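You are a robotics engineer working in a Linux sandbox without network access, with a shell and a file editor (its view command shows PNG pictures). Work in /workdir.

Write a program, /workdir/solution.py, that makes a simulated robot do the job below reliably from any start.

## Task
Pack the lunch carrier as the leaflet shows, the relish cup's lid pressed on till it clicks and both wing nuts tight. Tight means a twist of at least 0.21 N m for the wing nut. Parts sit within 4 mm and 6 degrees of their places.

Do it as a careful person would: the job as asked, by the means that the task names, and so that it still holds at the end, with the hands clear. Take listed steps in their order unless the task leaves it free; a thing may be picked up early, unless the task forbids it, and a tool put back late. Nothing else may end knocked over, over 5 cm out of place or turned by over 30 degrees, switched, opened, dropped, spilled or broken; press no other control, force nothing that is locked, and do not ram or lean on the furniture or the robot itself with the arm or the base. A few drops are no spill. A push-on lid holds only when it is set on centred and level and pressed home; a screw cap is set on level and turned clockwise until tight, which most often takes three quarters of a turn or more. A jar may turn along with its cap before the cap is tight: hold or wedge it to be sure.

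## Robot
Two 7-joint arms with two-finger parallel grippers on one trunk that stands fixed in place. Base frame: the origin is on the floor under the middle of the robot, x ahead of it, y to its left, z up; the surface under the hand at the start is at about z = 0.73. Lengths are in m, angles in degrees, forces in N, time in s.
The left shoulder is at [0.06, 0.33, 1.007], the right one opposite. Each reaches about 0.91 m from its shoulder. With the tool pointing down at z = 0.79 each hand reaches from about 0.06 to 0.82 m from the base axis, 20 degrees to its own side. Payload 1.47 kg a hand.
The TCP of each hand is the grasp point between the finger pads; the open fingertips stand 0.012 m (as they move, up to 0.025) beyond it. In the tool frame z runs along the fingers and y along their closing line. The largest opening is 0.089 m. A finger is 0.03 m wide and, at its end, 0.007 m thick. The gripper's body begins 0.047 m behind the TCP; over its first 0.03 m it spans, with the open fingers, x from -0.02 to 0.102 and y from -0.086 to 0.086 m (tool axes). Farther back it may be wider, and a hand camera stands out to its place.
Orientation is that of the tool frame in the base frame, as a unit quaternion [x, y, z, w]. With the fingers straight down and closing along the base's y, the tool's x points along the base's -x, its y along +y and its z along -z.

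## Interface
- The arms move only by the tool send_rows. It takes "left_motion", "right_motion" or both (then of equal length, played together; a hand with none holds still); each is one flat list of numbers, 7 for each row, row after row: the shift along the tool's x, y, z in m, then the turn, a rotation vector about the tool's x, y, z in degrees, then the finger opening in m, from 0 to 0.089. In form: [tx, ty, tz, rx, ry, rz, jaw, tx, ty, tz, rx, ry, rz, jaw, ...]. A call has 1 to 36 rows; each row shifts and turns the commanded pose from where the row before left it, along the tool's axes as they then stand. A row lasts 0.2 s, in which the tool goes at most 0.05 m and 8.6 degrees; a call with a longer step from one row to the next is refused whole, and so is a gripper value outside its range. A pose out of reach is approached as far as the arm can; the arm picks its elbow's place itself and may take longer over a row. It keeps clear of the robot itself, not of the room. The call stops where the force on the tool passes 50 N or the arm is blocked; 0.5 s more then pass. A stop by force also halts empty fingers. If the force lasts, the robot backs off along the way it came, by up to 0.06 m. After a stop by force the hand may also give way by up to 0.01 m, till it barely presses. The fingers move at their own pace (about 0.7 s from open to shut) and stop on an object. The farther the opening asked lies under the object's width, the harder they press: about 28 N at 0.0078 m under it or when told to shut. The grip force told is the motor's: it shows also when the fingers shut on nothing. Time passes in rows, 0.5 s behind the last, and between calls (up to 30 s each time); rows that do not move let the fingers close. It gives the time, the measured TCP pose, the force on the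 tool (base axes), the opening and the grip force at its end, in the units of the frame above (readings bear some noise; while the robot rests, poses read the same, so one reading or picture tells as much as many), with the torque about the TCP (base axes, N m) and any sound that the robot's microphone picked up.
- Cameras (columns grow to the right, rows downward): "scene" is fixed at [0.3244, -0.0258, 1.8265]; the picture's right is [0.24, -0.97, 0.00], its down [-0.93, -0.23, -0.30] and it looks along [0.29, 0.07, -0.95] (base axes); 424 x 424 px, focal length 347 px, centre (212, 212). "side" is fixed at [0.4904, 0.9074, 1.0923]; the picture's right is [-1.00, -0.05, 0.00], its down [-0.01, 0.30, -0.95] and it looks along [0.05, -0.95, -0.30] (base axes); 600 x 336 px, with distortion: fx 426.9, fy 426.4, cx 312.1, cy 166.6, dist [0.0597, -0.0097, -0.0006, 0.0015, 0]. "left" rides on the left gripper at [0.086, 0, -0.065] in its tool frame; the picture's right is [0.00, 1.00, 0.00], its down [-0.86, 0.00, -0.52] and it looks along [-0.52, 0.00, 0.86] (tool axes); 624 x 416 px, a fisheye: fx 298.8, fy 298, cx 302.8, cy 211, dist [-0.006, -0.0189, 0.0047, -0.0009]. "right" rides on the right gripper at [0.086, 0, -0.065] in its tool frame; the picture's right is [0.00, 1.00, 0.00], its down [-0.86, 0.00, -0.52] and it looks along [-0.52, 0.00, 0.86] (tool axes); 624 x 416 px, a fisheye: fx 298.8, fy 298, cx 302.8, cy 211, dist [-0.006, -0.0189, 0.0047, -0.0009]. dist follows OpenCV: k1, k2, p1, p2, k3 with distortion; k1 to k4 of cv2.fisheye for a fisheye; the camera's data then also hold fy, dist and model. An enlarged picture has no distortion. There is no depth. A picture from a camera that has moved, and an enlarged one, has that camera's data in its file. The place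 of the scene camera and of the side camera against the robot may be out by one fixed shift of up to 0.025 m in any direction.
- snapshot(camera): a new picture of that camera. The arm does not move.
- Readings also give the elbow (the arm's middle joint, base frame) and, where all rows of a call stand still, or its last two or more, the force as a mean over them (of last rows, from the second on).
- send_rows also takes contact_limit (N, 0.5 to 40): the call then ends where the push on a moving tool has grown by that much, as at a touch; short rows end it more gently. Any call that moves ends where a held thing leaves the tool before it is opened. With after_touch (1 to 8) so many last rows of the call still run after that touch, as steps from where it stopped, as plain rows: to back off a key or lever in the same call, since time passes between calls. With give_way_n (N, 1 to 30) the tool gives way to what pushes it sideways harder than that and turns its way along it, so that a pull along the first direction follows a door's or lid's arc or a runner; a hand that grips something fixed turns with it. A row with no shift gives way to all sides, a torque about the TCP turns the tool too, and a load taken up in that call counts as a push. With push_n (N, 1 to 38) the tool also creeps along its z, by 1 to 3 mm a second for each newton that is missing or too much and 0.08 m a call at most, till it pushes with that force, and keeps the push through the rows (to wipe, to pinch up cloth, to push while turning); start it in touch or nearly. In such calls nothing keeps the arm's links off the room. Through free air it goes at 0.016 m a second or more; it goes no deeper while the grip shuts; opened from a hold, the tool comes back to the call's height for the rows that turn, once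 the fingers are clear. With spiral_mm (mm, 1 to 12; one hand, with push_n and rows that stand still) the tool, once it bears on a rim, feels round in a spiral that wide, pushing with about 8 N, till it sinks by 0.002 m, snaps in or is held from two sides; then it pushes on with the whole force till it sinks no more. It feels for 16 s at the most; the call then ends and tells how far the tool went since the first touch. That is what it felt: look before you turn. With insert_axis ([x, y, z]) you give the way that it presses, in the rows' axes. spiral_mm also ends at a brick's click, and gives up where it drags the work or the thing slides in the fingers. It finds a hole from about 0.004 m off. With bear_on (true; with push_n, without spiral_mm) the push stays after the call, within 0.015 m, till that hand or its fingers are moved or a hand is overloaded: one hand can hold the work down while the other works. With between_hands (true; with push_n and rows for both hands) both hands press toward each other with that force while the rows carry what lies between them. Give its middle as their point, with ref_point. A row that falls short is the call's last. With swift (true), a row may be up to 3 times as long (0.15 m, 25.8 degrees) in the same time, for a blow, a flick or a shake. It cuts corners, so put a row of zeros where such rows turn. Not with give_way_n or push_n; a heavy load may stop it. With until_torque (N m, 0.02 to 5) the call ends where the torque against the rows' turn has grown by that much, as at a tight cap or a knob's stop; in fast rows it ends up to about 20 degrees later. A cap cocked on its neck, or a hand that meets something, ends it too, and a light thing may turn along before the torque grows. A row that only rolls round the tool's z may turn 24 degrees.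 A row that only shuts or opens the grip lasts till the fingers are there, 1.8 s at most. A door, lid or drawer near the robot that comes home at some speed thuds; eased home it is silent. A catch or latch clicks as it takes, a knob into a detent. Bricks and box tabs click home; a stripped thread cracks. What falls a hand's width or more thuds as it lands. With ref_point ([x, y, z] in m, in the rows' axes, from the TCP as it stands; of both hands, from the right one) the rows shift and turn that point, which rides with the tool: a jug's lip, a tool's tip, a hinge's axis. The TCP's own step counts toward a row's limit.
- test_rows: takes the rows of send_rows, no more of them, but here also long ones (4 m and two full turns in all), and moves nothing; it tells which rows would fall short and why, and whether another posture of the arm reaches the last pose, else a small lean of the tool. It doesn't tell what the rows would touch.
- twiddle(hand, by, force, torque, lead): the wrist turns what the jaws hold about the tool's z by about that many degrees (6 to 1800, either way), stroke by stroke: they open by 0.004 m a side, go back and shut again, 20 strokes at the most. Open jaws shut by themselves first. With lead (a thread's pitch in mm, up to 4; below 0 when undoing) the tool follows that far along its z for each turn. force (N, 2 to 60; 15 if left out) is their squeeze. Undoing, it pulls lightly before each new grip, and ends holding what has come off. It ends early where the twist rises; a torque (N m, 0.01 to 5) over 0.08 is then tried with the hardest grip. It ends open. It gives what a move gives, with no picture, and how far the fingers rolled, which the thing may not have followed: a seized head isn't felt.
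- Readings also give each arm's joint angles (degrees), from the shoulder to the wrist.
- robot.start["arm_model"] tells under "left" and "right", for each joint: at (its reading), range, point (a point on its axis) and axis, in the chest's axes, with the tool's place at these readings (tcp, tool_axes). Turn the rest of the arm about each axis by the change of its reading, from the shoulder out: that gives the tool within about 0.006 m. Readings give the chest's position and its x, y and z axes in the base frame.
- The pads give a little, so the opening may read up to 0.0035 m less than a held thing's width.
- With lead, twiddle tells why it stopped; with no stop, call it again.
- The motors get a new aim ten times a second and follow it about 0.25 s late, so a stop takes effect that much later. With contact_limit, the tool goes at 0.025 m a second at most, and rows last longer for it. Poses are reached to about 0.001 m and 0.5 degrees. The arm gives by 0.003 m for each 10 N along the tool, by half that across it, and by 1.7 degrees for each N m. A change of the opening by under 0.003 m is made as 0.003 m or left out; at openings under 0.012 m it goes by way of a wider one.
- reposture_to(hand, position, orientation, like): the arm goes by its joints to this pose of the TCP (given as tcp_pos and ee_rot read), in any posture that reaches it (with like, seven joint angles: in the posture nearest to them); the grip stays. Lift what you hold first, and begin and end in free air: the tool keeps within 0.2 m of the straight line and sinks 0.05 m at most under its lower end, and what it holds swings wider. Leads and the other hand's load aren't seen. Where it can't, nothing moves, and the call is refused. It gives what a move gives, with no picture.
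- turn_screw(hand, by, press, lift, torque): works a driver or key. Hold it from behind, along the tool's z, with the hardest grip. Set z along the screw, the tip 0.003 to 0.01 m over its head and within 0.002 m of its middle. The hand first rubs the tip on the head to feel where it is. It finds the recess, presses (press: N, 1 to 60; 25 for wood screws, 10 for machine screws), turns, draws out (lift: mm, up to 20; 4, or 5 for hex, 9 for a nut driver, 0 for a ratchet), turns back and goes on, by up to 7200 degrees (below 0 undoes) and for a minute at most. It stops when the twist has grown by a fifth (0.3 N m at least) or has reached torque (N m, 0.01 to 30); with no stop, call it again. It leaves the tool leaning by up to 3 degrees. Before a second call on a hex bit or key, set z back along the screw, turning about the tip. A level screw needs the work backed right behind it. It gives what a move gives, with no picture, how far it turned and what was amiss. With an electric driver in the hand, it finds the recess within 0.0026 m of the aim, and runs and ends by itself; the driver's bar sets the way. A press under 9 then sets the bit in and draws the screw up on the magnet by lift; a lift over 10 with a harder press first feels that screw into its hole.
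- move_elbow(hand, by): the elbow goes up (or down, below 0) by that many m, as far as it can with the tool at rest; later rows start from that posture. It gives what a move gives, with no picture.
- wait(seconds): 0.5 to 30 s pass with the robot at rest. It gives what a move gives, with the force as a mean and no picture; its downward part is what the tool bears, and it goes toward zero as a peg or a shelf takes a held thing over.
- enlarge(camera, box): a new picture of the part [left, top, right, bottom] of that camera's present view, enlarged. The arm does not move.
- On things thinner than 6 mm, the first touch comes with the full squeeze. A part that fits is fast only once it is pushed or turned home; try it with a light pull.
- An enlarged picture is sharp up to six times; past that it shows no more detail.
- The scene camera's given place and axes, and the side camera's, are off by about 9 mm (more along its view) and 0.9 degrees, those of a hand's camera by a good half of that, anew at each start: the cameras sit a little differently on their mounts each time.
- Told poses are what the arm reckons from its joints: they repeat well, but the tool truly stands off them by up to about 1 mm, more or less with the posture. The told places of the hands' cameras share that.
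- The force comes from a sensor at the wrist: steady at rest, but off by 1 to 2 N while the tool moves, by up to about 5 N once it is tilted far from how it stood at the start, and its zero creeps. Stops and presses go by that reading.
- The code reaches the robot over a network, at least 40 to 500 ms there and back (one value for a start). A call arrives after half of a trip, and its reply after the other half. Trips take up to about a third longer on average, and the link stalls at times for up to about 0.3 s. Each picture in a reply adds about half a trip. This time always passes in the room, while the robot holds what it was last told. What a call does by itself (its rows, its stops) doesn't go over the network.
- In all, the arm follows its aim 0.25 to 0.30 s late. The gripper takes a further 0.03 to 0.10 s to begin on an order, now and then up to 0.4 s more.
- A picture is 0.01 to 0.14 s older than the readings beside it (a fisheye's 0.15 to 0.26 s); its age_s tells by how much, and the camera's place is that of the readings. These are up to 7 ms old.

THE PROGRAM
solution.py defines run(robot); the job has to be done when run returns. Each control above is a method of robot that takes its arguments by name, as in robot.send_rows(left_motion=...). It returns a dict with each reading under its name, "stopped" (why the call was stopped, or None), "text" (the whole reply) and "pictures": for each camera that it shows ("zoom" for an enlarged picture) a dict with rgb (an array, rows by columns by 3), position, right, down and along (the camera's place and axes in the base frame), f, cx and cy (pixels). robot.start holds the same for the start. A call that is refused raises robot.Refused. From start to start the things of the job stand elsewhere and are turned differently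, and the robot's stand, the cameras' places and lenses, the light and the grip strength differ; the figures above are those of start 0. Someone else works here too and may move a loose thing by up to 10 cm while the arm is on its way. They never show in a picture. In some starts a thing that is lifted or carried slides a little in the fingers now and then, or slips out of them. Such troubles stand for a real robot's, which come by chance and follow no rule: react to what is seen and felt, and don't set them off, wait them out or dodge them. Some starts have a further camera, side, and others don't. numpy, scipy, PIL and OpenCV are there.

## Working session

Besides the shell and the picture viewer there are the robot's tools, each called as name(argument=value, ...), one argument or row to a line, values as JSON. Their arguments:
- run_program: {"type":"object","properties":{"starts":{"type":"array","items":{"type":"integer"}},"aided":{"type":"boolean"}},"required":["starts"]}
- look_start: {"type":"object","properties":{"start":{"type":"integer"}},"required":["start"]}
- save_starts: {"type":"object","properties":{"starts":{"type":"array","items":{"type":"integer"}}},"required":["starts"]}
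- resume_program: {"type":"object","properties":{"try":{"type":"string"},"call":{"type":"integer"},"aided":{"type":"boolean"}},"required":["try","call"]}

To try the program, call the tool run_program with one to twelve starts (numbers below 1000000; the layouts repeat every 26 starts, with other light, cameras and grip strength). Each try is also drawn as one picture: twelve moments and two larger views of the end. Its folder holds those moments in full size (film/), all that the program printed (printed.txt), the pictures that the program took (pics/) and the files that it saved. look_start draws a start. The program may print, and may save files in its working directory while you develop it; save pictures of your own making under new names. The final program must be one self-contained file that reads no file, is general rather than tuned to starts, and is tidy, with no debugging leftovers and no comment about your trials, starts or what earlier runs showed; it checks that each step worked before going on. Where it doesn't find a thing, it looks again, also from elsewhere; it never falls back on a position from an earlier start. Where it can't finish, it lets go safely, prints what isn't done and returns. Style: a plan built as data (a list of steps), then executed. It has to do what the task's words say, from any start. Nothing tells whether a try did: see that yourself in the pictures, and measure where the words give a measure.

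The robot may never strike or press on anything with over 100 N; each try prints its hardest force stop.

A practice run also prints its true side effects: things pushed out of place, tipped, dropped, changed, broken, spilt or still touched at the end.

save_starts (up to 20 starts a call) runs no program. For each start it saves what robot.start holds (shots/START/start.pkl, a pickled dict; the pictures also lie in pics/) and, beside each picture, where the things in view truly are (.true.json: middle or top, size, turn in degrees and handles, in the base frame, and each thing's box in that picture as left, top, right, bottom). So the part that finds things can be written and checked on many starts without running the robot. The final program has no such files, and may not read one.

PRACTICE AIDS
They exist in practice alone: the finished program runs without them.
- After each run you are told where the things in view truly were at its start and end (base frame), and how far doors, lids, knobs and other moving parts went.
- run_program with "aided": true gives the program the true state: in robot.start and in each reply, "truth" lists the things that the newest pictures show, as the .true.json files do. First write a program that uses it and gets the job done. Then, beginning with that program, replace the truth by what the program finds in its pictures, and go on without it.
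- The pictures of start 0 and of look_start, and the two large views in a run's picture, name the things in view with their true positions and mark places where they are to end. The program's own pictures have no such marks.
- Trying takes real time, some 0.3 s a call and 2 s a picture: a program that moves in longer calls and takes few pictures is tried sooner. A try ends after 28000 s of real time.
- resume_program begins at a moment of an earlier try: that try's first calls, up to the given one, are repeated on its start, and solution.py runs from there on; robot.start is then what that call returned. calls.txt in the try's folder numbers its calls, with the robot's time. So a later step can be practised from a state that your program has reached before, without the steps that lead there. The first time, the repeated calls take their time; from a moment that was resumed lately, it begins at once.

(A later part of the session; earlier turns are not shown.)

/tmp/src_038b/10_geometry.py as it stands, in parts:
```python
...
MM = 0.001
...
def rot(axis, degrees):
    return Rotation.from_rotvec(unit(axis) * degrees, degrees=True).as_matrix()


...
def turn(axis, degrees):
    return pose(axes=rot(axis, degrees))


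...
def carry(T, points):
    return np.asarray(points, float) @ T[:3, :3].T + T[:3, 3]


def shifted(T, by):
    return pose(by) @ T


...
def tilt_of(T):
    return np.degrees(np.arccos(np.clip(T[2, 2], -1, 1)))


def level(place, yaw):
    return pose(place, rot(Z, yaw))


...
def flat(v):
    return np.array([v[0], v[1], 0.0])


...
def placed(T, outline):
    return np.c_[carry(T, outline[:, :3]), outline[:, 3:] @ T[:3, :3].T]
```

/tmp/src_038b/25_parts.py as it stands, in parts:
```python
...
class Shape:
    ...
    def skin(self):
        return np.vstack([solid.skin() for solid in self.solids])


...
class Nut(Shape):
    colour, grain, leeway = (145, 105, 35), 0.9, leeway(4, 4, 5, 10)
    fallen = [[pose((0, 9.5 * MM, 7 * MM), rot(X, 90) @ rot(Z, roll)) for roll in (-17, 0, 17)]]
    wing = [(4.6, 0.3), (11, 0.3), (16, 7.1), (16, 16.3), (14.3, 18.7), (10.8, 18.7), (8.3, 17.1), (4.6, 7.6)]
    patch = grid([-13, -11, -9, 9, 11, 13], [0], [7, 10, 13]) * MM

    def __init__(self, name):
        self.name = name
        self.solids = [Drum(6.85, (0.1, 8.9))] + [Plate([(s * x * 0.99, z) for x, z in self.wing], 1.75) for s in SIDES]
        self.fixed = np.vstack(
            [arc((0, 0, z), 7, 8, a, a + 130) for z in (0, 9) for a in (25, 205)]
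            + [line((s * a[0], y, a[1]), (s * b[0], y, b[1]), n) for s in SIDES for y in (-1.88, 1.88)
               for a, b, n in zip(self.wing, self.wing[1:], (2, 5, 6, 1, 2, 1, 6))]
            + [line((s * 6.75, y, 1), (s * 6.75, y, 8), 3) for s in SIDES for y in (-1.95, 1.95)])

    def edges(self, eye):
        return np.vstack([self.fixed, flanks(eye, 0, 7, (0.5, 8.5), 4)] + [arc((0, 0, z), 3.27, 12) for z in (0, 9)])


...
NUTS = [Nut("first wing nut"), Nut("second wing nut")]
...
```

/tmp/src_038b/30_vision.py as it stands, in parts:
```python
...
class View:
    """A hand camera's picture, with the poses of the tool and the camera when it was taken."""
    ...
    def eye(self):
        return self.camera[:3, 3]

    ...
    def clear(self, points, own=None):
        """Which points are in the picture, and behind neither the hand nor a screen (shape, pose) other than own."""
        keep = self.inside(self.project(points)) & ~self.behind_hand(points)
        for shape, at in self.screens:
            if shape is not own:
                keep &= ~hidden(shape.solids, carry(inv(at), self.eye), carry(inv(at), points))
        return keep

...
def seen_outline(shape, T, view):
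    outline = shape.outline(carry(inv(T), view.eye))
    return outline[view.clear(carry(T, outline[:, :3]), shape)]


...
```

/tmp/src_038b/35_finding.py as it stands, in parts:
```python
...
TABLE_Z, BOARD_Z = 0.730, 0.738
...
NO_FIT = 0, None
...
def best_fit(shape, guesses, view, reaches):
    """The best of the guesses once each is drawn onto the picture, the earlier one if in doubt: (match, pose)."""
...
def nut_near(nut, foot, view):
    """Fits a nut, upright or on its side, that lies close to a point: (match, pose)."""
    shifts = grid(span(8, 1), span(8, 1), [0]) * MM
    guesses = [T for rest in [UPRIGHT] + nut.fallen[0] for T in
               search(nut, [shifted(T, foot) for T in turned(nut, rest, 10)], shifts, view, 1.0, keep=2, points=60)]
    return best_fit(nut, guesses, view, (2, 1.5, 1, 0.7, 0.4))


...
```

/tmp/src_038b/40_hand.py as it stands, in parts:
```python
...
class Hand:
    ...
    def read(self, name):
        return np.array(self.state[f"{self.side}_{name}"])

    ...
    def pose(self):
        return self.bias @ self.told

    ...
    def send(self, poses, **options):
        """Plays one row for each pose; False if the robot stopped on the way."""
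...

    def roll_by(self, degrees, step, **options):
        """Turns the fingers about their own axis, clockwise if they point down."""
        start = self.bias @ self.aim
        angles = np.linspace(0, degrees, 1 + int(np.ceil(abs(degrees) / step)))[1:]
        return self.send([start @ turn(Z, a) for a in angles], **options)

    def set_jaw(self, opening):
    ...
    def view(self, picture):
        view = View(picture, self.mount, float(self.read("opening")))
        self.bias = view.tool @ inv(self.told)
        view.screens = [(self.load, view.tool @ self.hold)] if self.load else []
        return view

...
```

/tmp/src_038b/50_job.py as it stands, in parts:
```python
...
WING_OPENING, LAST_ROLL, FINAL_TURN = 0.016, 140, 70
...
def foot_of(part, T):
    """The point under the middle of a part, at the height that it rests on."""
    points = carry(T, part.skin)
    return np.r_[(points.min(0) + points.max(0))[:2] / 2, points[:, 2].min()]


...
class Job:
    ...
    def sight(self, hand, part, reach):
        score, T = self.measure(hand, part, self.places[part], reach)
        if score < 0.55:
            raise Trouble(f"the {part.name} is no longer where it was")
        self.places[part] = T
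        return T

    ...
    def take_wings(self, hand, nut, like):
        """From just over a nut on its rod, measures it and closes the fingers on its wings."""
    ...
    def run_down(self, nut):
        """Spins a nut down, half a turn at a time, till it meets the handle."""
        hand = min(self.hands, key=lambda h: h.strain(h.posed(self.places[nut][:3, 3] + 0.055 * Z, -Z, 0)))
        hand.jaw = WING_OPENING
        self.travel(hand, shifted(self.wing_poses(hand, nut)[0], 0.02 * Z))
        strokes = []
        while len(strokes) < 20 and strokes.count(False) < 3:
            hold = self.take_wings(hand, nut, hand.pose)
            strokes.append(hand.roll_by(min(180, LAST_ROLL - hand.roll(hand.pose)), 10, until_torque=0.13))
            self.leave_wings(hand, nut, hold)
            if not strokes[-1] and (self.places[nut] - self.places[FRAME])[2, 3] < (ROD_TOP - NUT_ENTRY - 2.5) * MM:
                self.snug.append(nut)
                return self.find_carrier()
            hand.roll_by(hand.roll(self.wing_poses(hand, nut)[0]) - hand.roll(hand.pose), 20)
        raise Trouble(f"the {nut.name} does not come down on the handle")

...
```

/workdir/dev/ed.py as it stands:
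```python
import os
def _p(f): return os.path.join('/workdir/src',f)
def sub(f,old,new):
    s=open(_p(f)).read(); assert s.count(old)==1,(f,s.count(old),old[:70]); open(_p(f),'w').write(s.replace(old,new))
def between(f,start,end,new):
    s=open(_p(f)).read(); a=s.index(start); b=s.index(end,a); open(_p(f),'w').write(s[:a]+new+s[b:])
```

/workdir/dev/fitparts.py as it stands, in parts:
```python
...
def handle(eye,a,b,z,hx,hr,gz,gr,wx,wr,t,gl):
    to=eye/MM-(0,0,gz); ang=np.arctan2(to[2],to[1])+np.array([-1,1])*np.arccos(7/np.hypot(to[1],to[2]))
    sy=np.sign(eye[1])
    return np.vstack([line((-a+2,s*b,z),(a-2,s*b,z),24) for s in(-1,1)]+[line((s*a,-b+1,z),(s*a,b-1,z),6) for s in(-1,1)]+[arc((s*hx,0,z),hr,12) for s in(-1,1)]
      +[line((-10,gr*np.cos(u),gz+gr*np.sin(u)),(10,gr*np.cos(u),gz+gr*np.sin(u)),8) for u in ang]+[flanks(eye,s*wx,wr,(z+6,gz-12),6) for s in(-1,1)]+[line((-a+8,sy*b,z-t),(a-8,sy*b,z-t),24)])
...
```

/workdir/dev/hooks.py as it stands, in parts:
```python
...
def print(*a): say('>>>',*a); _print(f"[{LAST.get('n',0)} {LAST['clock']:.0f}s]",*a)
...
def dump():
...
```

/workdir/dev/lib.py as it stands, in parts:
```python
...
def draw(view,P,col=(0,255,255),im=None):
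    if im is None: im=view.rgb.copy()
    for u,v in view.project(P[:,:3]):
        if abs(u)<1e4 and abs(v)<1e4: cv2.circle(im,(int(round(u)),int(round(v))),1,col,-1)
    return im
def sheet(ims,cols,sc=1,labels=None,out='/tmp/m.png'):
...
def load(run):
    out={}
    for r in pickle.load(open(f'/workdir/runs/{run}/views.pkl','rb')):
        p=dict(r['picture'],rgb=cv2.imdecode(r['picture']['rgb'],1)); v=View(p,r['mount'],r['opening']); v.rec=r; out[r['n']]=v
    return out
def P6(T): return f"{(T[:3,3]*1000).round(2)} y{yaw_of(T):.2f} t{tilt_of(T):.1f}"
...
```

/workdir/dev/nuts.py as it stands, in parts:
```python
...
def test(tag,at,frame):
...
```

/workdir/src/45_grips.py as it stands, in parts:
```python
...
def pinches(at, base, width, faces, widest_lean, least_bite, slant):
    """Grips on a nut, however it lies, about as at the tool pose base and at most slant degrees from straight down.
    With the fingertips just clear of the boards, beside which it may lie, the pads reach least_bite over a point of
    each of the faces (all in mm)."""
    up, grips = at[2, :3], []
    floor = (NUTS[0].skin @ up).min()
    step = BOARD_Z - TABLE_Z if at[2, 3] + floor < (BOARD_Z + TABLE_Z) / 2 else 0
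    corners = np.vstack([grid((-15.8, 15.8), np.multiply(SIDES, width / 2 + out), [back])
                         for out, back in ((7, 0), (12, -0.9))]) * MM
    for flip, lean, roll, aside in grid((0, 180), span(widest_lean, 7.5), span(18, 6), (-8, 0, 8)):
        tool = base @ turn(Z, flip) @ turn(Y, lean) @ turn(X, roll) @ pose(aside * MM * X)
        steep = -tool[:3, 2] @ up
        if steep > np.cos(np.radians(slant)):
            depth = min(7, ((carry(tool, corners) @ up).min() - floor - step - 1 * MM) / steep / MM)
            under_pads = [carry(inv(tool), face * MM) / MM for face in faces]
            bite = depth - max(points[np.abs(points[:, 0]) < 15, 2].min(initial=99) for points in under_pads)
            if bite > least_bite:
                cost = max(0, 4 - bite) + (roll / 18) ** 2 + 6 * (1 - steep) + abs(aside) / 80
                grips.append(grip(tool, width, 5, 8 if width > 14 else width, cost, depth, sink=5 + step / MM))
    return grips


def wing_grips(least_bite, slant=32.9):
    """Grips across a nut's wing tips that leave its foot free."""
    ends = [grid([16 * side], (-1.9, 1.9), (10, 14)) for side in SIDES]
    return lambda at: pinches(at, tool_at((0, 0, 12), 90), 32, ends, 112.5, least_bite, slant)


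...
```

```bash
cd /workdir; python - <<'E'
exec(open('/workdir/dev/ed.py').read())
sub('45_grips.py',"slant=32.9","slant=33")
sub('45_grips.py',"cost = max(0, 4 - bite) + (roll / 18) ** 2 + 6 * (1 - steep) + abs(aside) / 80","cost = max(0, 4 - bite) + (roll / 18) ** 2 + max(6 - 6 * steep, 34 - 40 * steep) + abs(aside) / 80")
E
cat dev/hooks.py | head -150
```

```text
import pickle, time as _time
np.set_printoptions(suppress=True,precision=1,linewidth=220)
LOG=[]; CALLS=[]; LAST={'clock':0,'truth':[]}
def P6(T): return f"{T[:3,3]*1000} y{yaw_of(T):.1f} t{tilt_of(T):.1f}"
def V6(T): return untwist(T)*[1e3,1e3,1e3,57.3,57.3,57.3]
import signal
def _late(*a): raise RuntimeError('watchdog')
def watch(t):
    try: signal.signal(signal.SIGALRM,_late); signal.alarm(t)
    except ValueError: LAST['nowatch']=1
class Spy:
    def __init__(s,r): s.r=r; s.start=r.start; s.Refused=r.Refused; s.n=0
    def __getattr__(s,k):
        f=getattr(s.r,k)
        def g(**a):
            watch(0); r=f(**a); s.n+=1; LAST['n']=s.n; watch(240)
            if s.n>4500: raise RuntimeError('too many calls')
            if 'clock' in r: LAST['clock']=r['clock']
            if k not in('enlarge','snapshot','test_rows'):
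                side='left' if 'left_motion' in a or a.get('hand')=='left' else 'right' if 'right_motion' in a or a.get('hand')=='right' else LAST.get('side','left'); LAST['side']=side
                CALLS.append(f"{s.n} {r['clock']:.1f} {k} {side[0]} rows{len(a.get(side+'_motion',[]))//7} { {x:y for x,y in a.items() if 'motion' not in x} } "+' '.join(f"{x[0:3]}={r[side+'_'+x]}" for x in('tcp_pos','ee_rot','force','wrist_torque','opening','grasp_force','joint angles'))+f" {r['stopped'] or ''}")
            if r.get('truth'): LAST['truth']=r['truth']
            snd=[l for l in r.get('text','').split('\n') if any(w in l.lower() for w in('sound','click','thud','heard','crack'))]
            if snd: say('SOUND',[x[:200] for x in snd],[k for k in r if 'sound' in k])
            if r.get('stopped'): say('stop:',r['stopped'][:110]) if 'as much as was asked' not in r['stopped'] else 0
            return r
        return g
TRACE=[]
def say(*a): TRACE.append(f"[{LAST.get('n',0)} {LAST['clock']:.0f}s] "+' '.join(str(x) for x in a))
_print=print
def print(*a): say('>>>',*a); _print(f"[{LAST.get('n',0)} {LAST['clock']:.0f}s]",*a)
_view=Hand.view
def _v(self,picture):
    v=_view(self,picture); v.rec=dict(n=LAST.get('n',0),side=self.side,picture=picture,mount=self.mount,opening=v.opening,fits={},truth=LAST['truth'],hold=self.hold); LOG.append(v.rec); return v
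Hand.view=_v
_match=match
def match(shape,T,views):
    q=_match(shape,T,views)
    for v in views:
        if hasattr(v,'rec') and q>=v.rec['fits'].get(shape.name,(-1,))[0]-(1 if len(views)>1 else 0): v.rec['fits'][shape.name]=(q,T,v.project(carry(T,seen_outline(shape,T,v)[:,:3])))
    return q
def dump():
    open('log.txt','w').write('\n'.join(CALLS)); open('trace.txt','w').write('\n'.join(TRACE)+'\n')
    for r in LOG:
        im=r['picture']['rgb'].copy(); y=14
        for name,(q,T,px) in r['fits'].items():
            if q>.3:
                for u,v in px: cv2.circle(im,(int(round(u)),int(round(v))),1,(0,255,255),-1)
            cv2.putText(im,f"{name} {q:.2f}",(3,y+14),0,.5,(255,255,0)); y+=14
        cv2.putText(im,f"#{r['n']} {r['side']}",(3,14),0,.5,(255,255,0))
        cv2.imwrite(f"v{r['n']:04d}.jpg",im[...,::-1])
        r['picture']=dict(r['picture'],rgb=cv2.imencode('.jpg',r['picture']['rgb'],[cv2.IMWRITE_JPEG_QUALITY,97,cv2.IMWRITE_JPEG_SAMPLING_FACTOR,cv2.IMWRITE_JPEG_SAMPLING_FACTOR_444])[1])
    pickle.dump(LOG,open('views.pkl','wb'))
def st(h,tag=''):
    say(tag,h.side[0],P6(h.pose),'lag',V6(inv(h.aim)@h.told)[:3],'F',h.read('force'),'M',np.array2string(h.read('wrist_torque'),precision=2),'jaw',round(float(h.read('opening'))*1000,1),h.read('grasp_force'))

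def trace(cls,name,after):
    f=getattr(cls,name)
    def g(self,*a,**k):
        r=f(self,*a,**k); after(self,r,*a,**k); return r
    setattr(cls,name,g)
def tr(name):
    c=[t for t in LAST['truth'] if all(w in t['name'] for w in name.split())]
    return [(np.round(np.array(t['centre'])*1000,1).tolist(),t.get('yaw'),t.get('tilt')) for t in c]
trace(Job,'check_hold',lambda j,r,h: say('hold vs plan',V6(h.grip.at@h.hold),f"q{LOG[-1]['fits'].get(h.load.name,[0])[0]:.2f}",'jaw',round(float(h.read('opening'))*1000,1),h.read('grasp_force')))
trace(Job,'choose',lambda j,r,part,*a: say('==',part.name,r[0].side,'grip',P6(r[1].at),'at',P6(j.places[part])))
trace(Job,'fit_frame',lambda j,r,S: say('frame',P6(j.places[FRAME]),'miss %.2f'%(frame_from(j.places[FRAME],S)[1]*1000)))
trace(Job,'sight',lambda j,r,h,part,reach: say('sight',part.name,P6(r),f"q{LOG[-1]['fits'].get(part.name,[0])[0]:.2f}"))
trace(Hand,'line_up',lambda h,r,goal,tol: say('lined',(h.pose-goal)[:3,3]*1000,'asked',(r-goal)[:3,3]*1000))
trace(Hand,'feel',lambda h,r,*a,**k: say('feel',r,'load' if h.load else 'tool',P6(h.pose@h.hold if h.load else h.pose),'F',h.read('force')))
import base64,zlib
def checkpoint(job,tag):
    names={p:p.name for p in LOOSE_PARTS+NUTS+[ROD]}
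    d=dict(places={names[p]:T for p,T in job.places.items()},packed=[names[p] for p in job.packed],out=[h.side for h in job.out],snug=[names[p] for p in job.snug],fastened=[names[p] for p in job.fastened],centred=[names[p] for p in job.centred],
           homes={names[p]:T for p,T in job.homes.items()},found=[names[p] for p in job.found],aimed=job.aimed and (names[job.aimed[0]],job.aimed[1]),tried=[(names[p],T) for p,T in job.tried],
           hands=[{k:v for k,v in vars(h).items() if k in('state','bias','mount','jaw','aim','hold','heard','attitude')}|dict(load=h.load and h.load.name,grip=getattr(h,'grip',None) and vars(h.grip)) for h in job.hands],
           start={k:v for k,v in job.robot.start.items() if k not in('pictures','truth')},
           pics={s:dict(job.robot.start['pictures'][s]) for s in('left','right')},n=LAST['n'])
    for h in d['hands']: h['state']={k:v for k,v in h['state'].items() if k not in('pictures','truth')}
    for s in d['pics']: d['pics'][s]['rgb']=d['pics'][s]['rgb']*0
    d['uncalibrated']=[h.side for h in job.hands if h.mount is CAMERA_MOUNT]
    open(f"ck_{LAST['n']}.txt",'w').write("CK='"+base64.b64encode(zlib.compress(pickle.dumps(d))).decode()+"'\n"); say('checkpoint',tag,LAST['n'])
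def restore(robot):
    d=pickle.loads(zlib.decompress(base64.b64decode(CK))); parts={p.name:p for p in LOOSE_PARTS+NUTS+[ROD]}
    robot=Spy(robot); robot.start=dict(d['start'],pictures=d['pics']); robot.n=LAST['n']=d['n']; job=Job(robot)
    job.places={parts[n]:T for n,T in d['places'].items()}; job.packed=[parts[n] for n in d['packed']]
    for h,v in zip(job.hands,d['hands']):
        vars(h).update(v); h.load=parts.get(v['load']); h.grip=v['grip'] and Grip(**({'shut':0.02,'cost':0,'sink':0.005*v['grip'].get('grounded',0)}|{k:x for k,x in v['grip'].items() if k not in('width','grounded')}))
        if h.side in d.get('out',[d.get('busy')]): job.out.append(h)
    job.snug=[parts[n] for n in d.get('snug',[])]; job.fastened=[parts[n] for n in d.get('fastened',[])]
    job.homes={parts[n]:foot_of(parts[n],T) if T.ndim==2 else T for n,T in d.get('homes',{}).items()}; job.centred=[parts[n] for n in d.get('centred',['relish cup'] if 'pan lid' in d['packed'] else [])]
    for h in job.hands:
        if h.load and h.attitude is None: h.attitude=d['homes'][h.load.name]
    job.found=[parts[n] for n in d.get('found',['frame'])]
    job.aimed=d.get('aimed') and (parts[d['aimed'][0]],d['aimed'][1]); job.tried=[(parts[n],T) for n,T in d.get('tried',[])]
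    return job
trace(Hand,'bear_on',lambda h,r,*a,**k: st(h,'bearing'))
trace(Hand,'roll_by',lambda h,r,deg,step,**k: st(h,f'rolled {deg:.0f} {r}') if step<15 else 0)
trace(Job,'sight_rod',lambda j,r,h,side,reach: say('rod',r[2]*1000,'was',rod_tip(j.places[FRAME],side)[:3,3]*1000,'elev %.0f'%(90-angle_between(r[1]-r[2],Z)),f"q{LOG[-1]['fits'].get('rod',[0])[0]:.2f}"))
trace(Job,'follow',lambda j,r,top,seen: say('follow',top.name,P6(seen),f"q{LOG[-1]['fits'].get(top.name,[0])[0]:.2f}",'frame',P6(j.places[FRAME])))
trace(Job,'survey',lambda j,r,h,where,parts: say('survey',h.side[0],where,' '.join(f'{k}:{v[0]:.2f}' for k,v in LOG[-1]['fits'].items()),'known',len(j.places)))
trace(Job,'pair_for',lambda j,r,nut: say('pair',r[0].side,P6(r[1]),'holder',P6(r[3])))
trace(Job,'meeting',lambda j,r,giver,taker,*a: say('meeting',giver.side,V6(r[0]),'along',r[0][:3,2],'taker along',(r[0]@giver.hold@r[1].at)[:3,2]))
trace(Job,'seek',lambda j,r,h,view,part,z: say('seek',part.name,f'z{z*1000:.0f} q{r[0]:.2f}',P6(r[1])) if r[1] is not None and part in j.homes else 0)
trace(Hand,'close',lambda h,r,g: st(h,'closed'))
trace(Hand,'untwist_arm',lambda h,r: say('untwisted',h.side,h.read('joint angles'),P6(h.pose),h.state['text'][:200].replace('\n',' ')))
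trace(Job,'put_down',lambda j,r,h,place: say('put down at',P6(place)))
```

```bash
cd /workdir; cat > /tmp/ds.py <<'E'
exec(open('/workdir/dev/lib.py').read())
out=[]
for run in sorted(glob.glob('/workdir/runs/03[78]_start*')):
    try: recs=pickle.load(open(run+'/views.pkl','rb'))
    except Exception as e: print(run,e); continue
    for r in recs:
        if r['picture'].get('model')=='fisheye': continue
        for name,(q,T,_) in r['fits'].items():
            if 'nut' in name and T[2,3]<.765 and np.linalg.norm(np.array(r['picture']['position'])-T[:3,3])>.26:
                out.append((run[-12:],r,q,T)); break
pickle.dump(out,open('/tmp/nutviews.pkl','wb'))
print(len(out)); print(np.round(sorted(q for _,_,q,_ in out),2))
E
python /tmp/ds.py
```

```text
200
[0.09 0.1  0.1  0.11 0.11 0.11 0.11 0.11 0.11 0.11 0.11 0.11 0.11 0.11 0.11 0.12 0.12 0.12 0.12 0.12 0.12 0.12 0.12 0.12 0.12 0.12 0.12 0.12 0.12 0.12 0.12 0.12 0.13 0.13 0.13 0.13 0.13 0.13 0.13
 0.13 0.13 0.13 0.14 0.14 0.14 0.14 0.14 0.14 0.14 0.14 0.14 0.14 0.14 0.14 0.15 0.15 0.15 0.16 0.16 0.16 0.16 0.16 0.16 0.16 0.17 0.17 0.17 0.17 0.17 0.19 0.19 0.2  0.2  0.2  0.24 0.25 0.25 0.25
 0.27 0.27 0.27 0.28 0.32 0.34 0.35 0.35 0.36 0.37 0.38 0.38 0.4  0.4  0.42 0.43 0.44 0.45 0.46 0.46 0.47 0.47 0.47 0.47 0.47 0.48 0.48 0.48 0.48 0.49 0.53 0.56 0.58 0.59 0.63 0.65 0.68 0.7  0.71
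 0.71 0.72 0.73 0.74 0.74 0.74 0.74 0.74 0.74 0.75 0.75 0.75 0.75 0.75 0.75 0.76 0.76 0.76 0.76 0.76 0.76 0.76 0.76 0.76 0.76 0.76 0.76 0.76 0.77 0.77 0.77 0.77 0.77 0.77 0.77 0.77 0.77 0.78 0.78
 0.78 0.78 0.78 0.79 0.79 0.79 0.79 0.79 0.8  0.8  0.8  0.8  0.8  0.8  0.8  0.8  0.8  0.8  0.81 0.81 0.81 0.81 0.81 0.81 0.82 0.82 0.82 0.82 0.83 0.83 0.83 0.83 0.84 0.84 0.84 0.84 0.85 0.86 0.86
 0.86 0.86 0.88 0.9  0.9 ]
```

```bash
cd /workdir; cat > /tmp/ds2.py <<'E'
exec(open('/workdir/dev/lib.py').read())
D=pickle.load(open('/tmp/nutviews.pkl','rb'))
def mk(r):
    p=dict(r['picture'],rgb=cv2.imdecode(r['picture']['rgb'],1)); return View(p,r['mount'],r['opening'])
sel=[d for d in D if .3<d[2]<.72]
ims=[];labs=[]
for run,r,q,T in sorted(sel,key=lambda d:d[2]):
    v=mk(r); ims.append(draw(v,placed(T,seen_outline(NUTS[0],T,v)))); labs.append(f"{run} {r['n']} {q:.2f}")
sheet(ims,8,.33,labs)
E
python /tmp/ds2.py
```

```text
(no output)
```

View /tmp/m.png

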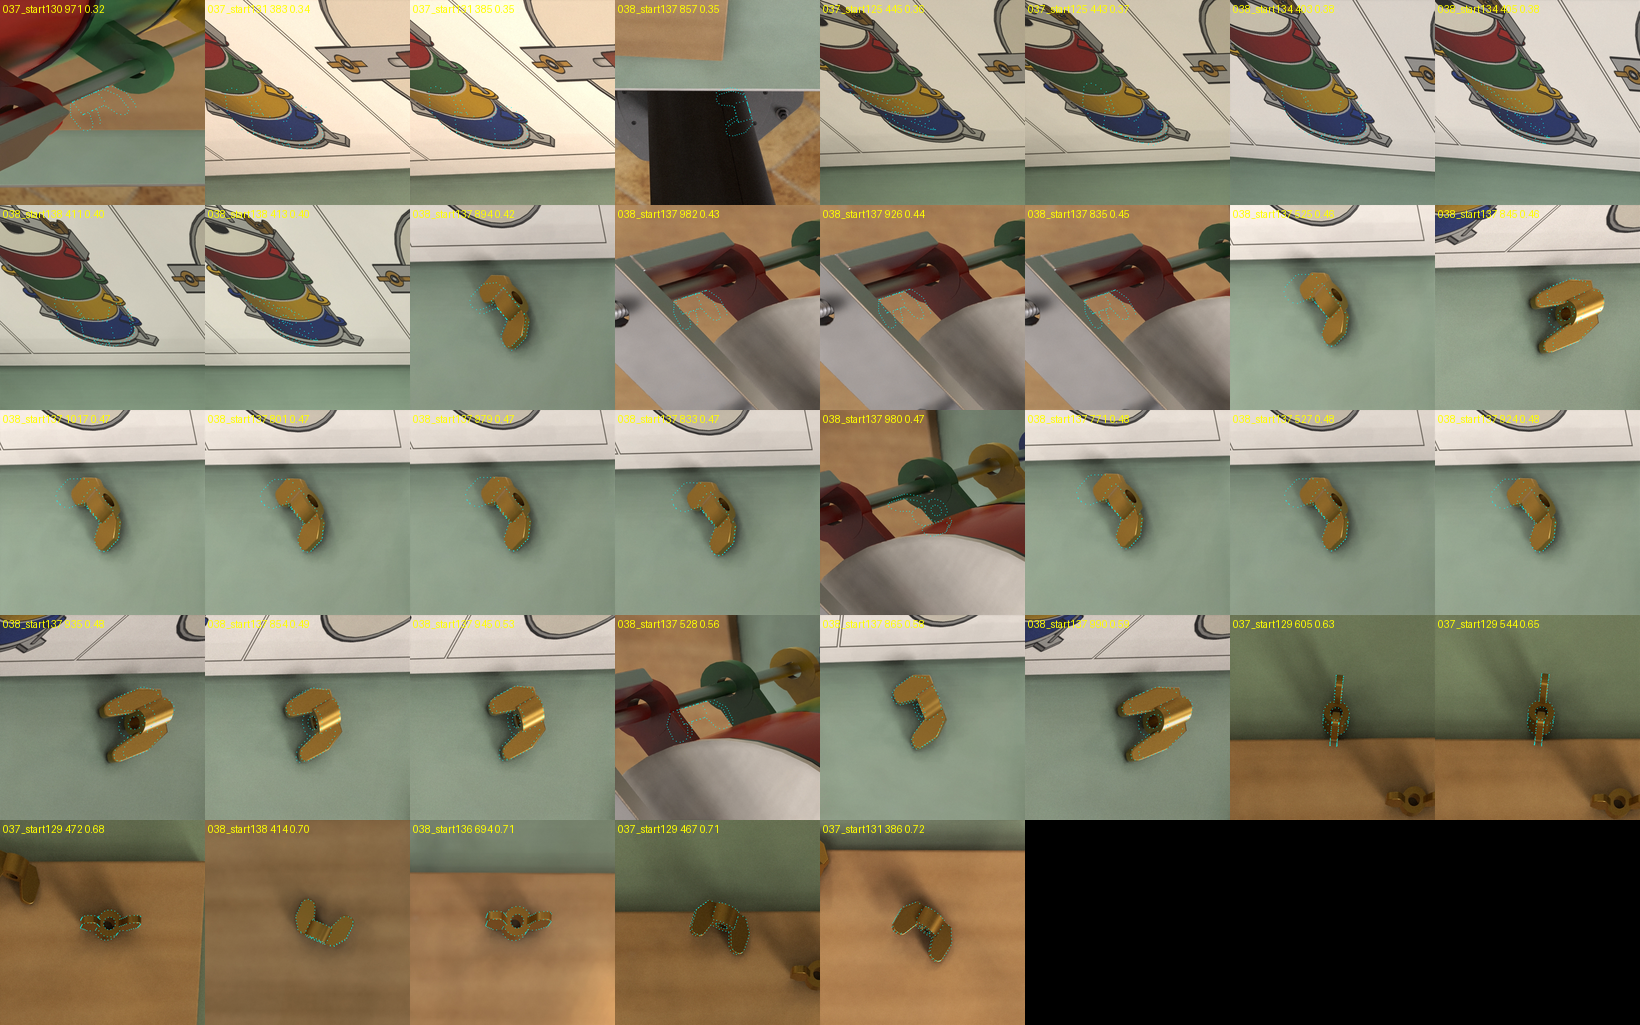

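```bash
cd /workdir; cat > /tmp/ds3.py <<'E'
exec(open('/workdir/dev/lib.py').read())
D=pickle.load(open('/tmp/nutviews.pkl','rb'))
for run,r,q,T in D:
    if q>.55: print(run,r['n'],f"{q:.2f}",P6(T),'roll %.0f'%np.degrees(np.arcsin(T[2,0])),'foot %.1f'%(foot_of(NUTS[0],T)[2]*1000)) if tilt_of(T)>20 else 0
E
python /tmp/ds3.py
```

```text
037_start120 411 0.80 [ 782.97 -387.51  746.89] y61.93 t89.1 roll 20 foot 739.9
037_start120 412 0.74 [ 674.52 -341.55  745.68] y59.03 t90.3 roll 19 foot 738.9
037_start121 428 0.78 [ 781.81 -267.2   745.58] y89.26 t89.6 roll -19 foot 738.8
037_start121 429 0.86 [ 686.79 -333.27  735.09] y132.54 t95.0 roll -11 foot 727.7
037_start122 444 0.82 [ 739.27 -340.61  743.28] y-151.28 t90.3 roll -17 foot 736.4
037_start122 445 0.90 [ 776.04 -259.04  739.81] y6.49 t86.6 roll 13 foot 733.0
037_start123 408 0.79 [ 807.48 -379.62  738.46] y-140.32 t82.4 roll 21 foot 731.9
037_start123 409 0.76 [ 699.   -366.95  745.99] y-128.16 t90.3 roll -17 foot 739.1
037_start123 438 0.77 [ 807.6  -380.26  737.58] y-140.00 t82.4 roll 21 foot 731.0
037_start123 439 0.74 [ 698.86 -367.23  745.61] y-128.22 t90.4 roll -17 foot 738.7
037_start123 469 0.80 [ 807.43 -380.1   737.53] y-140.07 t82.4 roll 21 foot 730.9
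037_start123 470 0.76 [ 698.62 -367.09  745.71] y-128.20 t90.5 roll -18 foot 738.8
037_start123 513 0.80 [ 814.18 -378.35  739.13] y-142.17 t87.4 roll 19 foot 732.4
037_start123 514 0.74 [ 701.22 -365.64  746.18] y-127.93 t90.6 roll -18 foot 739.3
037_start123 542 0.81 [ 814.02 -378.56  739.49] y-142.24 t87.5 roll 20 foot 732.8
037_start123 543 0.75 [ 701.18 -365.9   746.  ] y-127.97 t90.5 roll -18 foot 739.1
037_start123 572 0.80 [ 814.18 -378.32  739.11] y-142.24 t87.4 roll 19 foot 732.4
037_start123 573 0.76 [ 701.18 -365.6   746.15] y-128.06 t90.6 roll -18 foot 739.3
037_start123 602 0.81 [ 813.74 -378.21  739.73] y-142.41 t87.6 roll 20 foot 733.0
037_start123 603 0.75 [ 700.97 -365.64  746.12] y-127.97 t90.5 roll -18 foot 739.2
037_start123 632 0.81 [ 814.16 -378.21  738.84] y-142.44 t87.4 roll 20 foot 732.1
037_start123 633 0.74 [ 701.17 -365.61  745.5 ] y-128.08 t90.6 roll -18 foot 738.6
037_start124 435 0.76 [ 672.74 -346.24  740.94] y68.26 t87.4 roll 17 foot 734.2
037_start125 444 0.83 [ 786.72 -371.9   746.  ] y-169.90 t90.3 roll 21 foot 738.6
037_start125 446 0.80 [ 682.42 -356.32  743.81] y-84.10 t89.8 roll -19 foot 737.0
037_start126 417 0.78 [ 706.42 -329.    743.19] y-19.28 t90.5 roll 17 foot 736.3
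037_start126 418 0.90 [ 781.38 -311.05  743.  ] y176.63 t95.7 roll -15 foot 735.4
037_start127 455 0.79 [ 766.9  -222.52  745.27] y62.17 t89.6 roll -18 foot 738.5
037_start127 456 0.85 [ 652.5  -195.5   744.71] y36.92 t89.7 roll -18 foot 737.9
037_start129 467 0.71 [ 795.65 -262.69  745.84] y-108.73 t90.3 roll -18 foot 739.0
037_start129 515 0.76 [ 804.55 -270.8   737.35] y174.13 t24.0 roll 24 foot 733.2
037_start129 578 0.77 [ 804.62 -270.54  738.13] y-5.92 t23.6 roll -24 foot 734.0
037_start129 642 0.77 [ 804.42 -270.58  738.09] y-5.87 t23.3 roll -23 foot 734.0
037_start129 671 0.77 [ 804.72 -270.8   737.14] y-6.02 t24.0 roll -24 foot 733.0
037_start129 700 0.76 [ 804.53 -270.53  737.78] y174.29 t23.6 roll 24 foot 733.7
037_start130 518 0.80 [ 713.59 -369.67  746.64] y38.72 t89.5 roll 18 foot 739.9
037_start130 519 0.76 [ 700.76 -321.61  745.31] y-32.64 t89.6 roll -18 foot 738.5
037_start131 384 0.83 [ 779.52 -199.52  745.89] y141.27 t89.5 roll 19 foot 739.1
037_start131 386 0.72 [ 761.16 -261.64  744.22] y-122.46 t89.7 roll -11 foot 737.6
038_start132 409 0.77 [ 659.53 -230.28  745.17] y60.27 t93.5 roll -18 foot 737.7
038_start132 410 0.73 [ 684.36 -171.75  747.68] y-129.45 t89.8 roll 19 foot 740.9
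038_start133 550 0.78 [ 792.7  -303.88  745.66] y-171.83 t90.4 roll 23 foot 737.8
038_start133 551 0.82 [ 654.94 -365.13  745.42] y-6.17 t89.6 roll 18 foot 738.7
038_start133 590 0.77 [ 640.04 -387.13  747.03] y38.60 t115.7 roll 1 foot 737.1
038_start133 591 0.86 [ 655.44 -364.52  744.99] y-9.35 t89.6 roll 18 foot 738.2
038_start133 632 0.80 [ 639.16 -383.9   745.86] y34.21 t89.5 roll 18 foot 739.1
038_start133 633 0.86 [ 655.54 -364.01  745.62] y-9.37 t89.7 roll 18 foot 738.9
038_start133 674 0.88 [ 668.66 -358.28  743.07] y-23.19 t90.2 roll -17 foot 736.3
038_start134 404 0.79 [ 775.32 -399.91  746.77] y95.39 t89.4 roll 19 foot 740.0
038_start134 406 0.80 [ 697.32 -407.68  740.9 ] y-39.38 t90.5 roll 17 foot 734.1
038_start135 443 0.79 [ 783.63 -394.75  745.5 ] y42.29 t89.5 roll 18 foot 738.8
038_start135 444 0.84 [ 693.39 -465.09  745.94] y-96.00 t90.4 roll -19 foot 739.1
038_start136 457 0.84 [ 655.   -214.89  746.9 ] y-40.70 t91.7 roll 17 foot 739.9
038_start137 475 0.82 [ 783.97 -391.78  747.14] y76.07 t89.2 roll -17 foot 740.4
038_start137 476 0.78 [ 701.44 -388.63  746.19] y-127.03 t90.6 roll -18 foot 739.3
038_start137 526 0.79 [ 701.37 -388.47  746.75] y-126.88 t90.7 roll -18 foot 739.8
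038_start137 528 0.56 [587.3   62.24 746.34] y-73.35 t90.5 roll -12 foot 739.6
038_start137 772 0.74 [589.94  69.   738.9 ] y-72.97 t90.5 roll -27 foot 730.1
038_start137 802 0.76 [591.12  64.85 740.82] y-72.02 t90.9 roll -24 foot 732.6
038_start137 865 0.58 [ 851.4  -146.95  726.94] y-149.03 t95.5 roll -10 foot 719.5
038_start137 895 0.81 [589.47  70.11 737.41] y-72.86 t90.4 roll -34 foot 727.1
038_start137 956 0.83 [ 845.37 -144.44  741.76] y-153.52 t112.9 roll -1 foot 732.1
038_start137 990 0.59 [ 848.31 -147.54  738.56] y-156.04 t100.6 roll 1 foot 730.2
038_start137 996 0.84 [ 845.69 -143.06  743.61] y-154.90 t117.0 roll 1 foot 733.4
038_start137 1018 0.75 [590.35  67.92 740.22] y-72.81 t90.6 roll -26 foot 731.5
038_start138 412 0.83 [ 748.15 -388.71  742.88] y-6.76 t89.9 roll 17 foot 736.1
038_start138 414 0.70 [ 684.88 -318.46  742.78] y65.59 t90.1 roll -14 foot 736.0
038_start139 457 0.84 [ 794.63 -354.65  744.77] y-167.14 t90.5 roll -17 foot 737.9
038_start139 458 0.81 [ 680.11 -301.21  732.18] y-8.21 t83.8 roll 1 foot 725.4
038_start149 406 0.78 [ 806.46 -380.47  735.76] y-140.43 t82.6 roll 21 foot 729.2
038_start149 407 0.77 [ 806.24 -380.35  736.28] y-140.91 t82.9 roll 21 foot 729.7
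038_start149 449 0.82 [ 811.06 -376.47  737.41] y-120.86 t89.1 roll 20 foot 730.5
038_start149 450 0.81 [ 811.23 -376.61  736.91] y-120.84 t89.1 roll 20 foot 730.0
038_start149 707 0.76 [ 693.66 -363.96  745.77] y-128.14 t90.6 roll -18 foot 738.9
038_start154 411 0.80 [ 773.7  -325.58  746.71] y142.31 t89.9 roll 17 foot 739.9
038_start155 407 0.75 [ 795.57 -259.6   747.92] y-108.96 t90.7 roll 19 foot 741.0
038_start156 423 0.76 [ 702.41 -322.85  743.83] y-33.18 t88.8 roll -17 foot 737.0
038_start156 424 0.77 [ 715.01 -370.64  746.75] y38.46 t89.2 roll 18 foot 740.0
```

```bash
cd /workdir; python - <<'E'
exec(open('/workdir/dev/ed.py').read())
sub('25_parts.py',"    fallen = [[pose((0, 9.5 * MM, 7 * MM), rot(X, 90) @ rot(Z, roll)) for roll in (-17, 0, 17)]]\n",
'''    fallen = [[pose((0, 9.5 * MM, height * MM), rot(X, tilt) @ rot(Z, roll))
               for height, tilt, roll in ((7, 90, -17), (7, 90, 0), (7, 90, 17), (10.2, 116, 0))]]
''')
sub('35_finding.py','"""Fits a nut, upright or on its side, that lies close to a point: (match, pose)."""','"""Fits a nut, upright or on its side, that lies in plain sight close to a point: (match, pose)."""')
sub('35_finding.py',"    return best_fit(nut, guesses, view, (2, 1.5, 1, 0.7, 0.4))\n",'''    score, T = best_fit(nut, guesses, view, (2, 1.5, 1, 0.7, 0.4))
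    return (score, T) if score and view.clear(carry(T, nut.skin)).mean() > 0.7 else NO_FIT
''')
sub('40_hand.py','''    def roll_by(self, degrees, step, **options):
        """Turns the fingers about their own axis, clockwise if they point down."""
        start = self.bias @ self.aim
        angles = np.linspace(0, degrees, 1 + int(np.ceil(abs(degrees) / step)))[1:]
        return self.send([start @ turn(Z, a) for a in angles], **options)
''','''    def roll_by(self, degrees, step, shift=0 * X, **options):
        """Turns the fingers about their own axis, clockwise if they point down, and shifts them meanwhile."""
        start = self.bias @ self.aim
        shares = np.linspace(0, 1, 1 + int(np.ceil(abs(degrees) / step)))[1:]
        return self.send([shifted(start, s * shift) @ turn(Z, s * degrees) for s in shares], **options)
''')
sub('50_job.py','"""Spins a nut down, half a turn at a time, till it meets the handle."""','"""Spins a nut down, half a turn at a time, till it meets the handle; the carrier is kept from creeping."""')
sub('50_job.py','''        strokes = []
        while len(strokes) < 20 and strokes.count(False) < 3:
            hold = self.take_wings(hand, nut, hand.pose)
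            strokes.append(hand.roll_by(min(180, LAST_ROLL - hand.roll(hand.pose)), 10, until_torque=0.13))
''','''        strokes, first = [], self.sight(hand, nut, 5)
        while len(strokes) < 20 and strokes.count(False) < 3:
            hold = self.take_wings(hand, nut, hand.pose)
            back = np.clip(flat((first - self.places[nut])[:3, 3]) / 2, -2 * MM, 2 * MM)
            strokes.append(hand.roll_by(min(180, LAST_ROLL - hand.roll(hand.pose)), 10, back, until_torque=0.13))
''')
E
sed -i "s/lambda h,r,deg,step,\*\*k:/lambda h,r,deg,step,*a,**k:/" dev/hooks.py
cat > /tmp/ds4.py <<'E'
exec(open('/workdir/dev/lib.py').read())
from multiprocessing import Pool
D=pickle.load(open('/tmp/nutviews.pkl','rb'))
def mk(r):
    p=dict(r['picture'],rgb=cv2.imdecode(r['picture']['rgb'],1)); return View(p,r['mount'],r['opening'])
def one(d):
    run,r,q,T=d; v=mk(r)
    ray=v.camera[:3,2]; p=v.eye+ray*(BOARD_Z+.007-v.eye[2])/ray[2]
    c=carry(T,NUTS[0].skin.mean(0)); ray=c-v.eye; p=v.eye+ray*(BOARD_Z+.007-v.eye[2])/ray[2]
    t=time.time(); s,U=nut_near(NUTS[0],p-.007*Z+np.array([.002,-.002,0]),v)
    return f"{run} {r['n']} {q:.2f} -> {s:.2f} {P6(U) if U is not None else ''} {time.time()-t:.1f}s" if abs(s-q)>.05 and max(s,q)>.4 else None
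with Pool(2) as p:
    for o in p.map(one,[d for d in D if d[2]>.3]):
        if o: print(o)
E
time python /tmp/ds4.py
```

```text
037_start125 443 0.37 -> 0.44 [844.67  98.9  738.57] y61.52 t3.6 1.0s
037_start129 642 0.77 -> 0.64 [ 804.75 -270.66  739.87] y-5.73 t8.5 0.9s
037_start129 700 0.76 -> 0.64 [ 804.56 -270.6   740.69] y174.44 t7.2 0.9s
037_start131 383 0.34 -> 0.41 [850.88 193.11 737.81] y60.60 t2.8 0.9s
037_start131 385 0.35 -> 0.40 [850.63 195.32 738.3 ] y61.19 t3.7 0.9s
038_start137 525 0.46 -> 0.78 [ 844.6  -145.42  744.36] y-154.73 t116.2 1.0s
038_start137 527 0.48 -> 0.77 [ 844.77 -145.29  744.07] y-154.69 t116.3 0.9s
038_start137 528 0.56 -> 0.35 [570.28  50.13 745.64] y109.46 t89.6 0.9s
038_start137 771 0.48 -> 0.78 [ 844.61 -145.4   744.15] y-154.63 t116.4 0.9s
038_start137 772 0.74 -> 0.36 [582.94  60.98 742.16] y107.03 t89.3 0.9s
038_start137 801 0.47 -> 0.78 [ 844.4  -145.51  744.67] y-154.61 t116.4 0.9s
038_start137 802 0.76 -> 0.35 [583.71  58.04 742.11] y107.09 t89.4 0.9s
038_start137 833 0.47 -> 0.77 [ 844.34 -145.34  744.45] y-154.56 t116.4 0.9s
038_start137 835 0.45 -> 0.36 [573.04 128.54 745.34] y-61.09 t96.1 0.9s
038_start137 845 0.46 -> 0.85 [ 846.15 -140.63  745.7 ] y-154.13 t117.5 0.9s
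038_start137 854 0.49 -> 0.85 [ 845.91 -142.99  743.85] y-151.78 t117.1 0.9s
038_start137 865 0.58 -> 0.81 [ 844.29 -144.19  744.04] y-154.92 t116.3 0.9s
038_start137 894 0.42 -> 0.77 [ 844.57 -145.35  744.28] y-154.74 t116.4 0.9s
038_start137 895 0.81 -> 0.36 [582.97  60.47 741.82] y107.27 t89.3 0.9s
038_start137 924 0.48 -> 0.78 [ 844.3  -145.78  744.93] y-154.63 t116.6 0.9s
038_start137 926 0.44 -> 0.34 [573.17 126.55 745.83] y-59.53 t96.4 0.9s
038_start137 935 0.48 -> 0.84 [ 846.17 -141.13  744.99] y-154.30 t117.4 0.9s
038_start137 945 0.53 -> 0.86 [ 845.87 -143.24  743.38] y-152.07 t117.1 0.9s
038_start137 979 0.47 -> 0.77 [ 844.51 -145.48  744.86] y-154.71 t116.6 0.9s
038_start137 980 0.47 -> 0.35 [574.07  35.31 737.69] y111.36 t2.5 0.9s
038_start137 982 0.43 -> 0.35 [571.41 130.75 744.96] y-59.94 t97.2 0.9s
038_start137 990 0.59 -> 0.84 [ 847.11 -144.    742.91] y-155.54 t117.0 0.9s
038_start137 1017 0.47 -> 0.78 [ 844.17 -145.43  744.7 ] y-154.62 t116.5 0.9s
038_start137 1018 0.75 -> 0.38 [587.48  53.16 736.06] y106.93 t2.5 0.9s
real	0m54.563s
user	1m45.274s
sys	0m1.349s
```

```bash
cd /workdir; cat > /tmp/p1.py <<'E'
exec(open('/workdir/dev/nuts.py').read().split("if __name__")[0])
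D=pickle.load(open('/tmp/nutviews.pkl','rb'))
for run,rr,q,T in D:
    if run.endswith('137') and rr['n'] in(956,996):
        for dz in(0,-.003): test(str(rr['n']),shifted(T,dz*Z),level((.556,-.09,.73),33))
for x,y in((.7,-.3),(.78,-.3),(.5,-.3),(.7,0),(.82,-.3)):
  for yaw in range(0,360,60):
    test('rest',level((x,y,BOARD_Z if x<.8 and y else TABLE_Z),yaw)@NUTS[0].fallen[0][3],level((.556,-.09,.73),33))
E
python /tmp/p1.py
```

```text
956 [ 845.37 -144.44  741.76] y-153.52 t112.9 roll -1 low 732.1 | !!!!! none 0.4s
956 [ 845.37 -144.44  738.76] y-153.52 t112.9 roll -1 low 729.1 | !!!!! none 0.4s
996 [ 845.69 -143.06  743.61] y-154.90 t117.0 roll 1 low 733.4 | !!!!! none 0.3s
996 [ 845.69 -143.06  740.61] y-154.90 t117.0 roll 1 low 730.4 | !!!!! none 0.3s
rest [ 700.  -290.5  748.2] y0.00 t116.0 roll 0 low 738.2 | direct right bite 4.8 lean 4 cost 0.1 2.7s
rest [ 691.77 -295.25  748.2 ] y60.00 t116.0 roll 0 low 738.2 | direct right bite 4.8 lean 4 cost 0.1 1.6s
rest [ 691.77 -304.75  748.2 ] y120.00 t116.0 roll 0 low 738.2 | direct right bite 4.8 lean 4 cost 0.1 1.4s
rest [ 700.  -309.5  748.2] y180.00 t116.0 roll 0 low 738.2 | direct right bite 4.8 lean 4 cost 0.1 2.6s
rest [ 708.23 -304.75  748.2 ] y-120.00 t116.0 roll 0 low 738.2 | direct right bite 4.8 lean 4 cost 0.1 1.8s
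rest [ 708.23 -295.25  748.2 ] y-60.00 t116.0 roll 0 low 738.2 | direct right bite 4.8 lean 4 cost 0.1 1.3s
rest [ 780.  -290.5  748.2] y0.00 t116.0 roll 0 low 738.2 | MOVE right open 42 lean 7 cost 2.6 sink 5 tool [ 777.58 -294.71  766.43] y90.00 t173.1 1.1s
rest [ 771.77 -295.25  748.2 ] y60.00 t116.0 roll 0 low 738.2 | MOVE right open 29 lean 29 cost 7.3 sink 5 tool [ 774.01 -313.24  770.74] y-134.20 t151.1 0.6s
rest [ 771.77 -304.75  748.2 ] y120.00 t116.0 roll 0 low 738.2 | MOVE right open 29 lean 29 cost 7.3 sink 5 tool [ 774.01 -286.76  770.74] y134.20 t151.1 0.6s
rest [ 780.  -309.5  748.2] y180.00 t116.0 roll 0 low 738.2 | MOVE right open 42 lean 7 cost 2.6 sink 5 tool [ 777.58 -305.29  766.43] y90.00 t173.1 1.1s
rest [ 788.23 -304.75  748.2 ] y-120.00 t116.0 roll 0 low 738.2 | direct right bite 4.8 lean 4 cost 0.1 2.6s
rest [ 788.23 -295.25  748.2 ] y-60.00 t116.0 roll 0 low 738.2 | direct right bite 4.8 lean 4 cost 0.1 2.9s
rest [ 500.  -290.5  748.2] y0.00 t116.0 roll 0 low 738.2 | direct right bite 4.8 lean 4 cost 0.1 2.8s
rest [ 491.77 -295.25  748.2 ] y60.00 t116.0 roll 0 low 738.2 | direct right bite 4.8 lean 4 cost 0.1 2.0s
rest [ 491.77 -304.75  748.2 ] y120.00 t116.0 roll 0 low 738.2 | direct right bite 4.8 lean 4 cost 0.1 1.4s
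rest [ 500.  -309.5  748.2] y180.00 t116.0 roll 0 low 738.2 | direct right bite 4.8 lean 4 cost 0.1 3.0s
rest [ 508.23 -304.75  748.2 ] y-120.00 t116.0 roll 0 low 738.2 | direct left bite 3.5 lean 19 cost 0.9 1.0s
rest [ 508.23 -295.25  748.2 ] y-60.00 t116.0 roll 0 low 738.2 | MOVE right open 42 lean 7 cost 2.6 sink 5 tool [ 505.79 -299.45  766.43] y30.00 t173.1 1.1s
rest [700.    9.5 740.2] y0.00 t116.0 roll 0 low 730.2 | MOVE right open 42 lean 4 cost 6.7 sink 13 tool [700.    -3.07 764.16] y90.00 t176.5 0.5s
rest [691.77   4.75 740.2 ] y60.00 t116.0 roll 0 low 730.2 | MOVE right open 42 lean 7 cost 11.0 sink 13 tool [701.12  -4.48 766.43] y150.00 t173.1 0.4s
rest [691.77  -4.75 740.2 ] y120.00 t116.0 roll 0 low 730.2 | MOVE left open 42 lean 7 cost 10.6 sink 13 tool [694.21   0.43 766.43] y30.00 t173.1 0.4s
rest [700.   -9.5 740.2] y180.00 t116.0 roll 0 low 730.2 | MOVE left open 42 lean 4 cost 6.7 sink 13 tool [700.     3.07 764.16] y-90.00 t176.5 0.4s
rest [708.23  -4.75 740.2 ] y-120.00 t116.0 roll 0 low 730.2 | MOVE left open 42 lean 4 cost 6.7 sink 13 tool [697.34   1.54 764.16] y-30.00 t176.5 0.5s
rest [708.23   4.75 740.2 ] y-60.00 t116.0 roll 0 low 730.2 | MOVE right open 42 lean 4 cost 6.7 sink 13 tool [697.34  -1.54 764.16] y30.00 t176.5 0.5s
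rest [ 820.  -290.5  740.2] y0.00 t116.0 roll 0 low 730.2 | !!!!! none 0.3s
rest [ 811.77 -295.25  740.2 ] y60.00 t116.0 roll 0 low 730.2 | !!!!! none 0.3s
rest [ 811.77 -304.75  740.2 ] y120.00 t116.0 roll 0 low 730.2 | !!!!! none 0.3s
rest [ 820.  -309.5  740.2] y180.00 t116.0 roll 0 low 730.2 | !!!!! none 0.3s
rest [ 828.23 -304.75  740.2 ] y-120.00 t116.0 roll 0 low 730.2 | MOVE right open 42 lean 19 cost 9.4 sink 13 tool [ 816.9  -298.21  767.02] y150.00 t161.5 0.3s
rest [ 828.23 -295.25  740.2 ] y-60.00 t116.0 roll 0 low 730.2 | MOVE right open 42 lean 19 cost 9.4 sink 13 tool [ 816.9  -301.79  767.02] y-150.00 t161.5 0.3s
```

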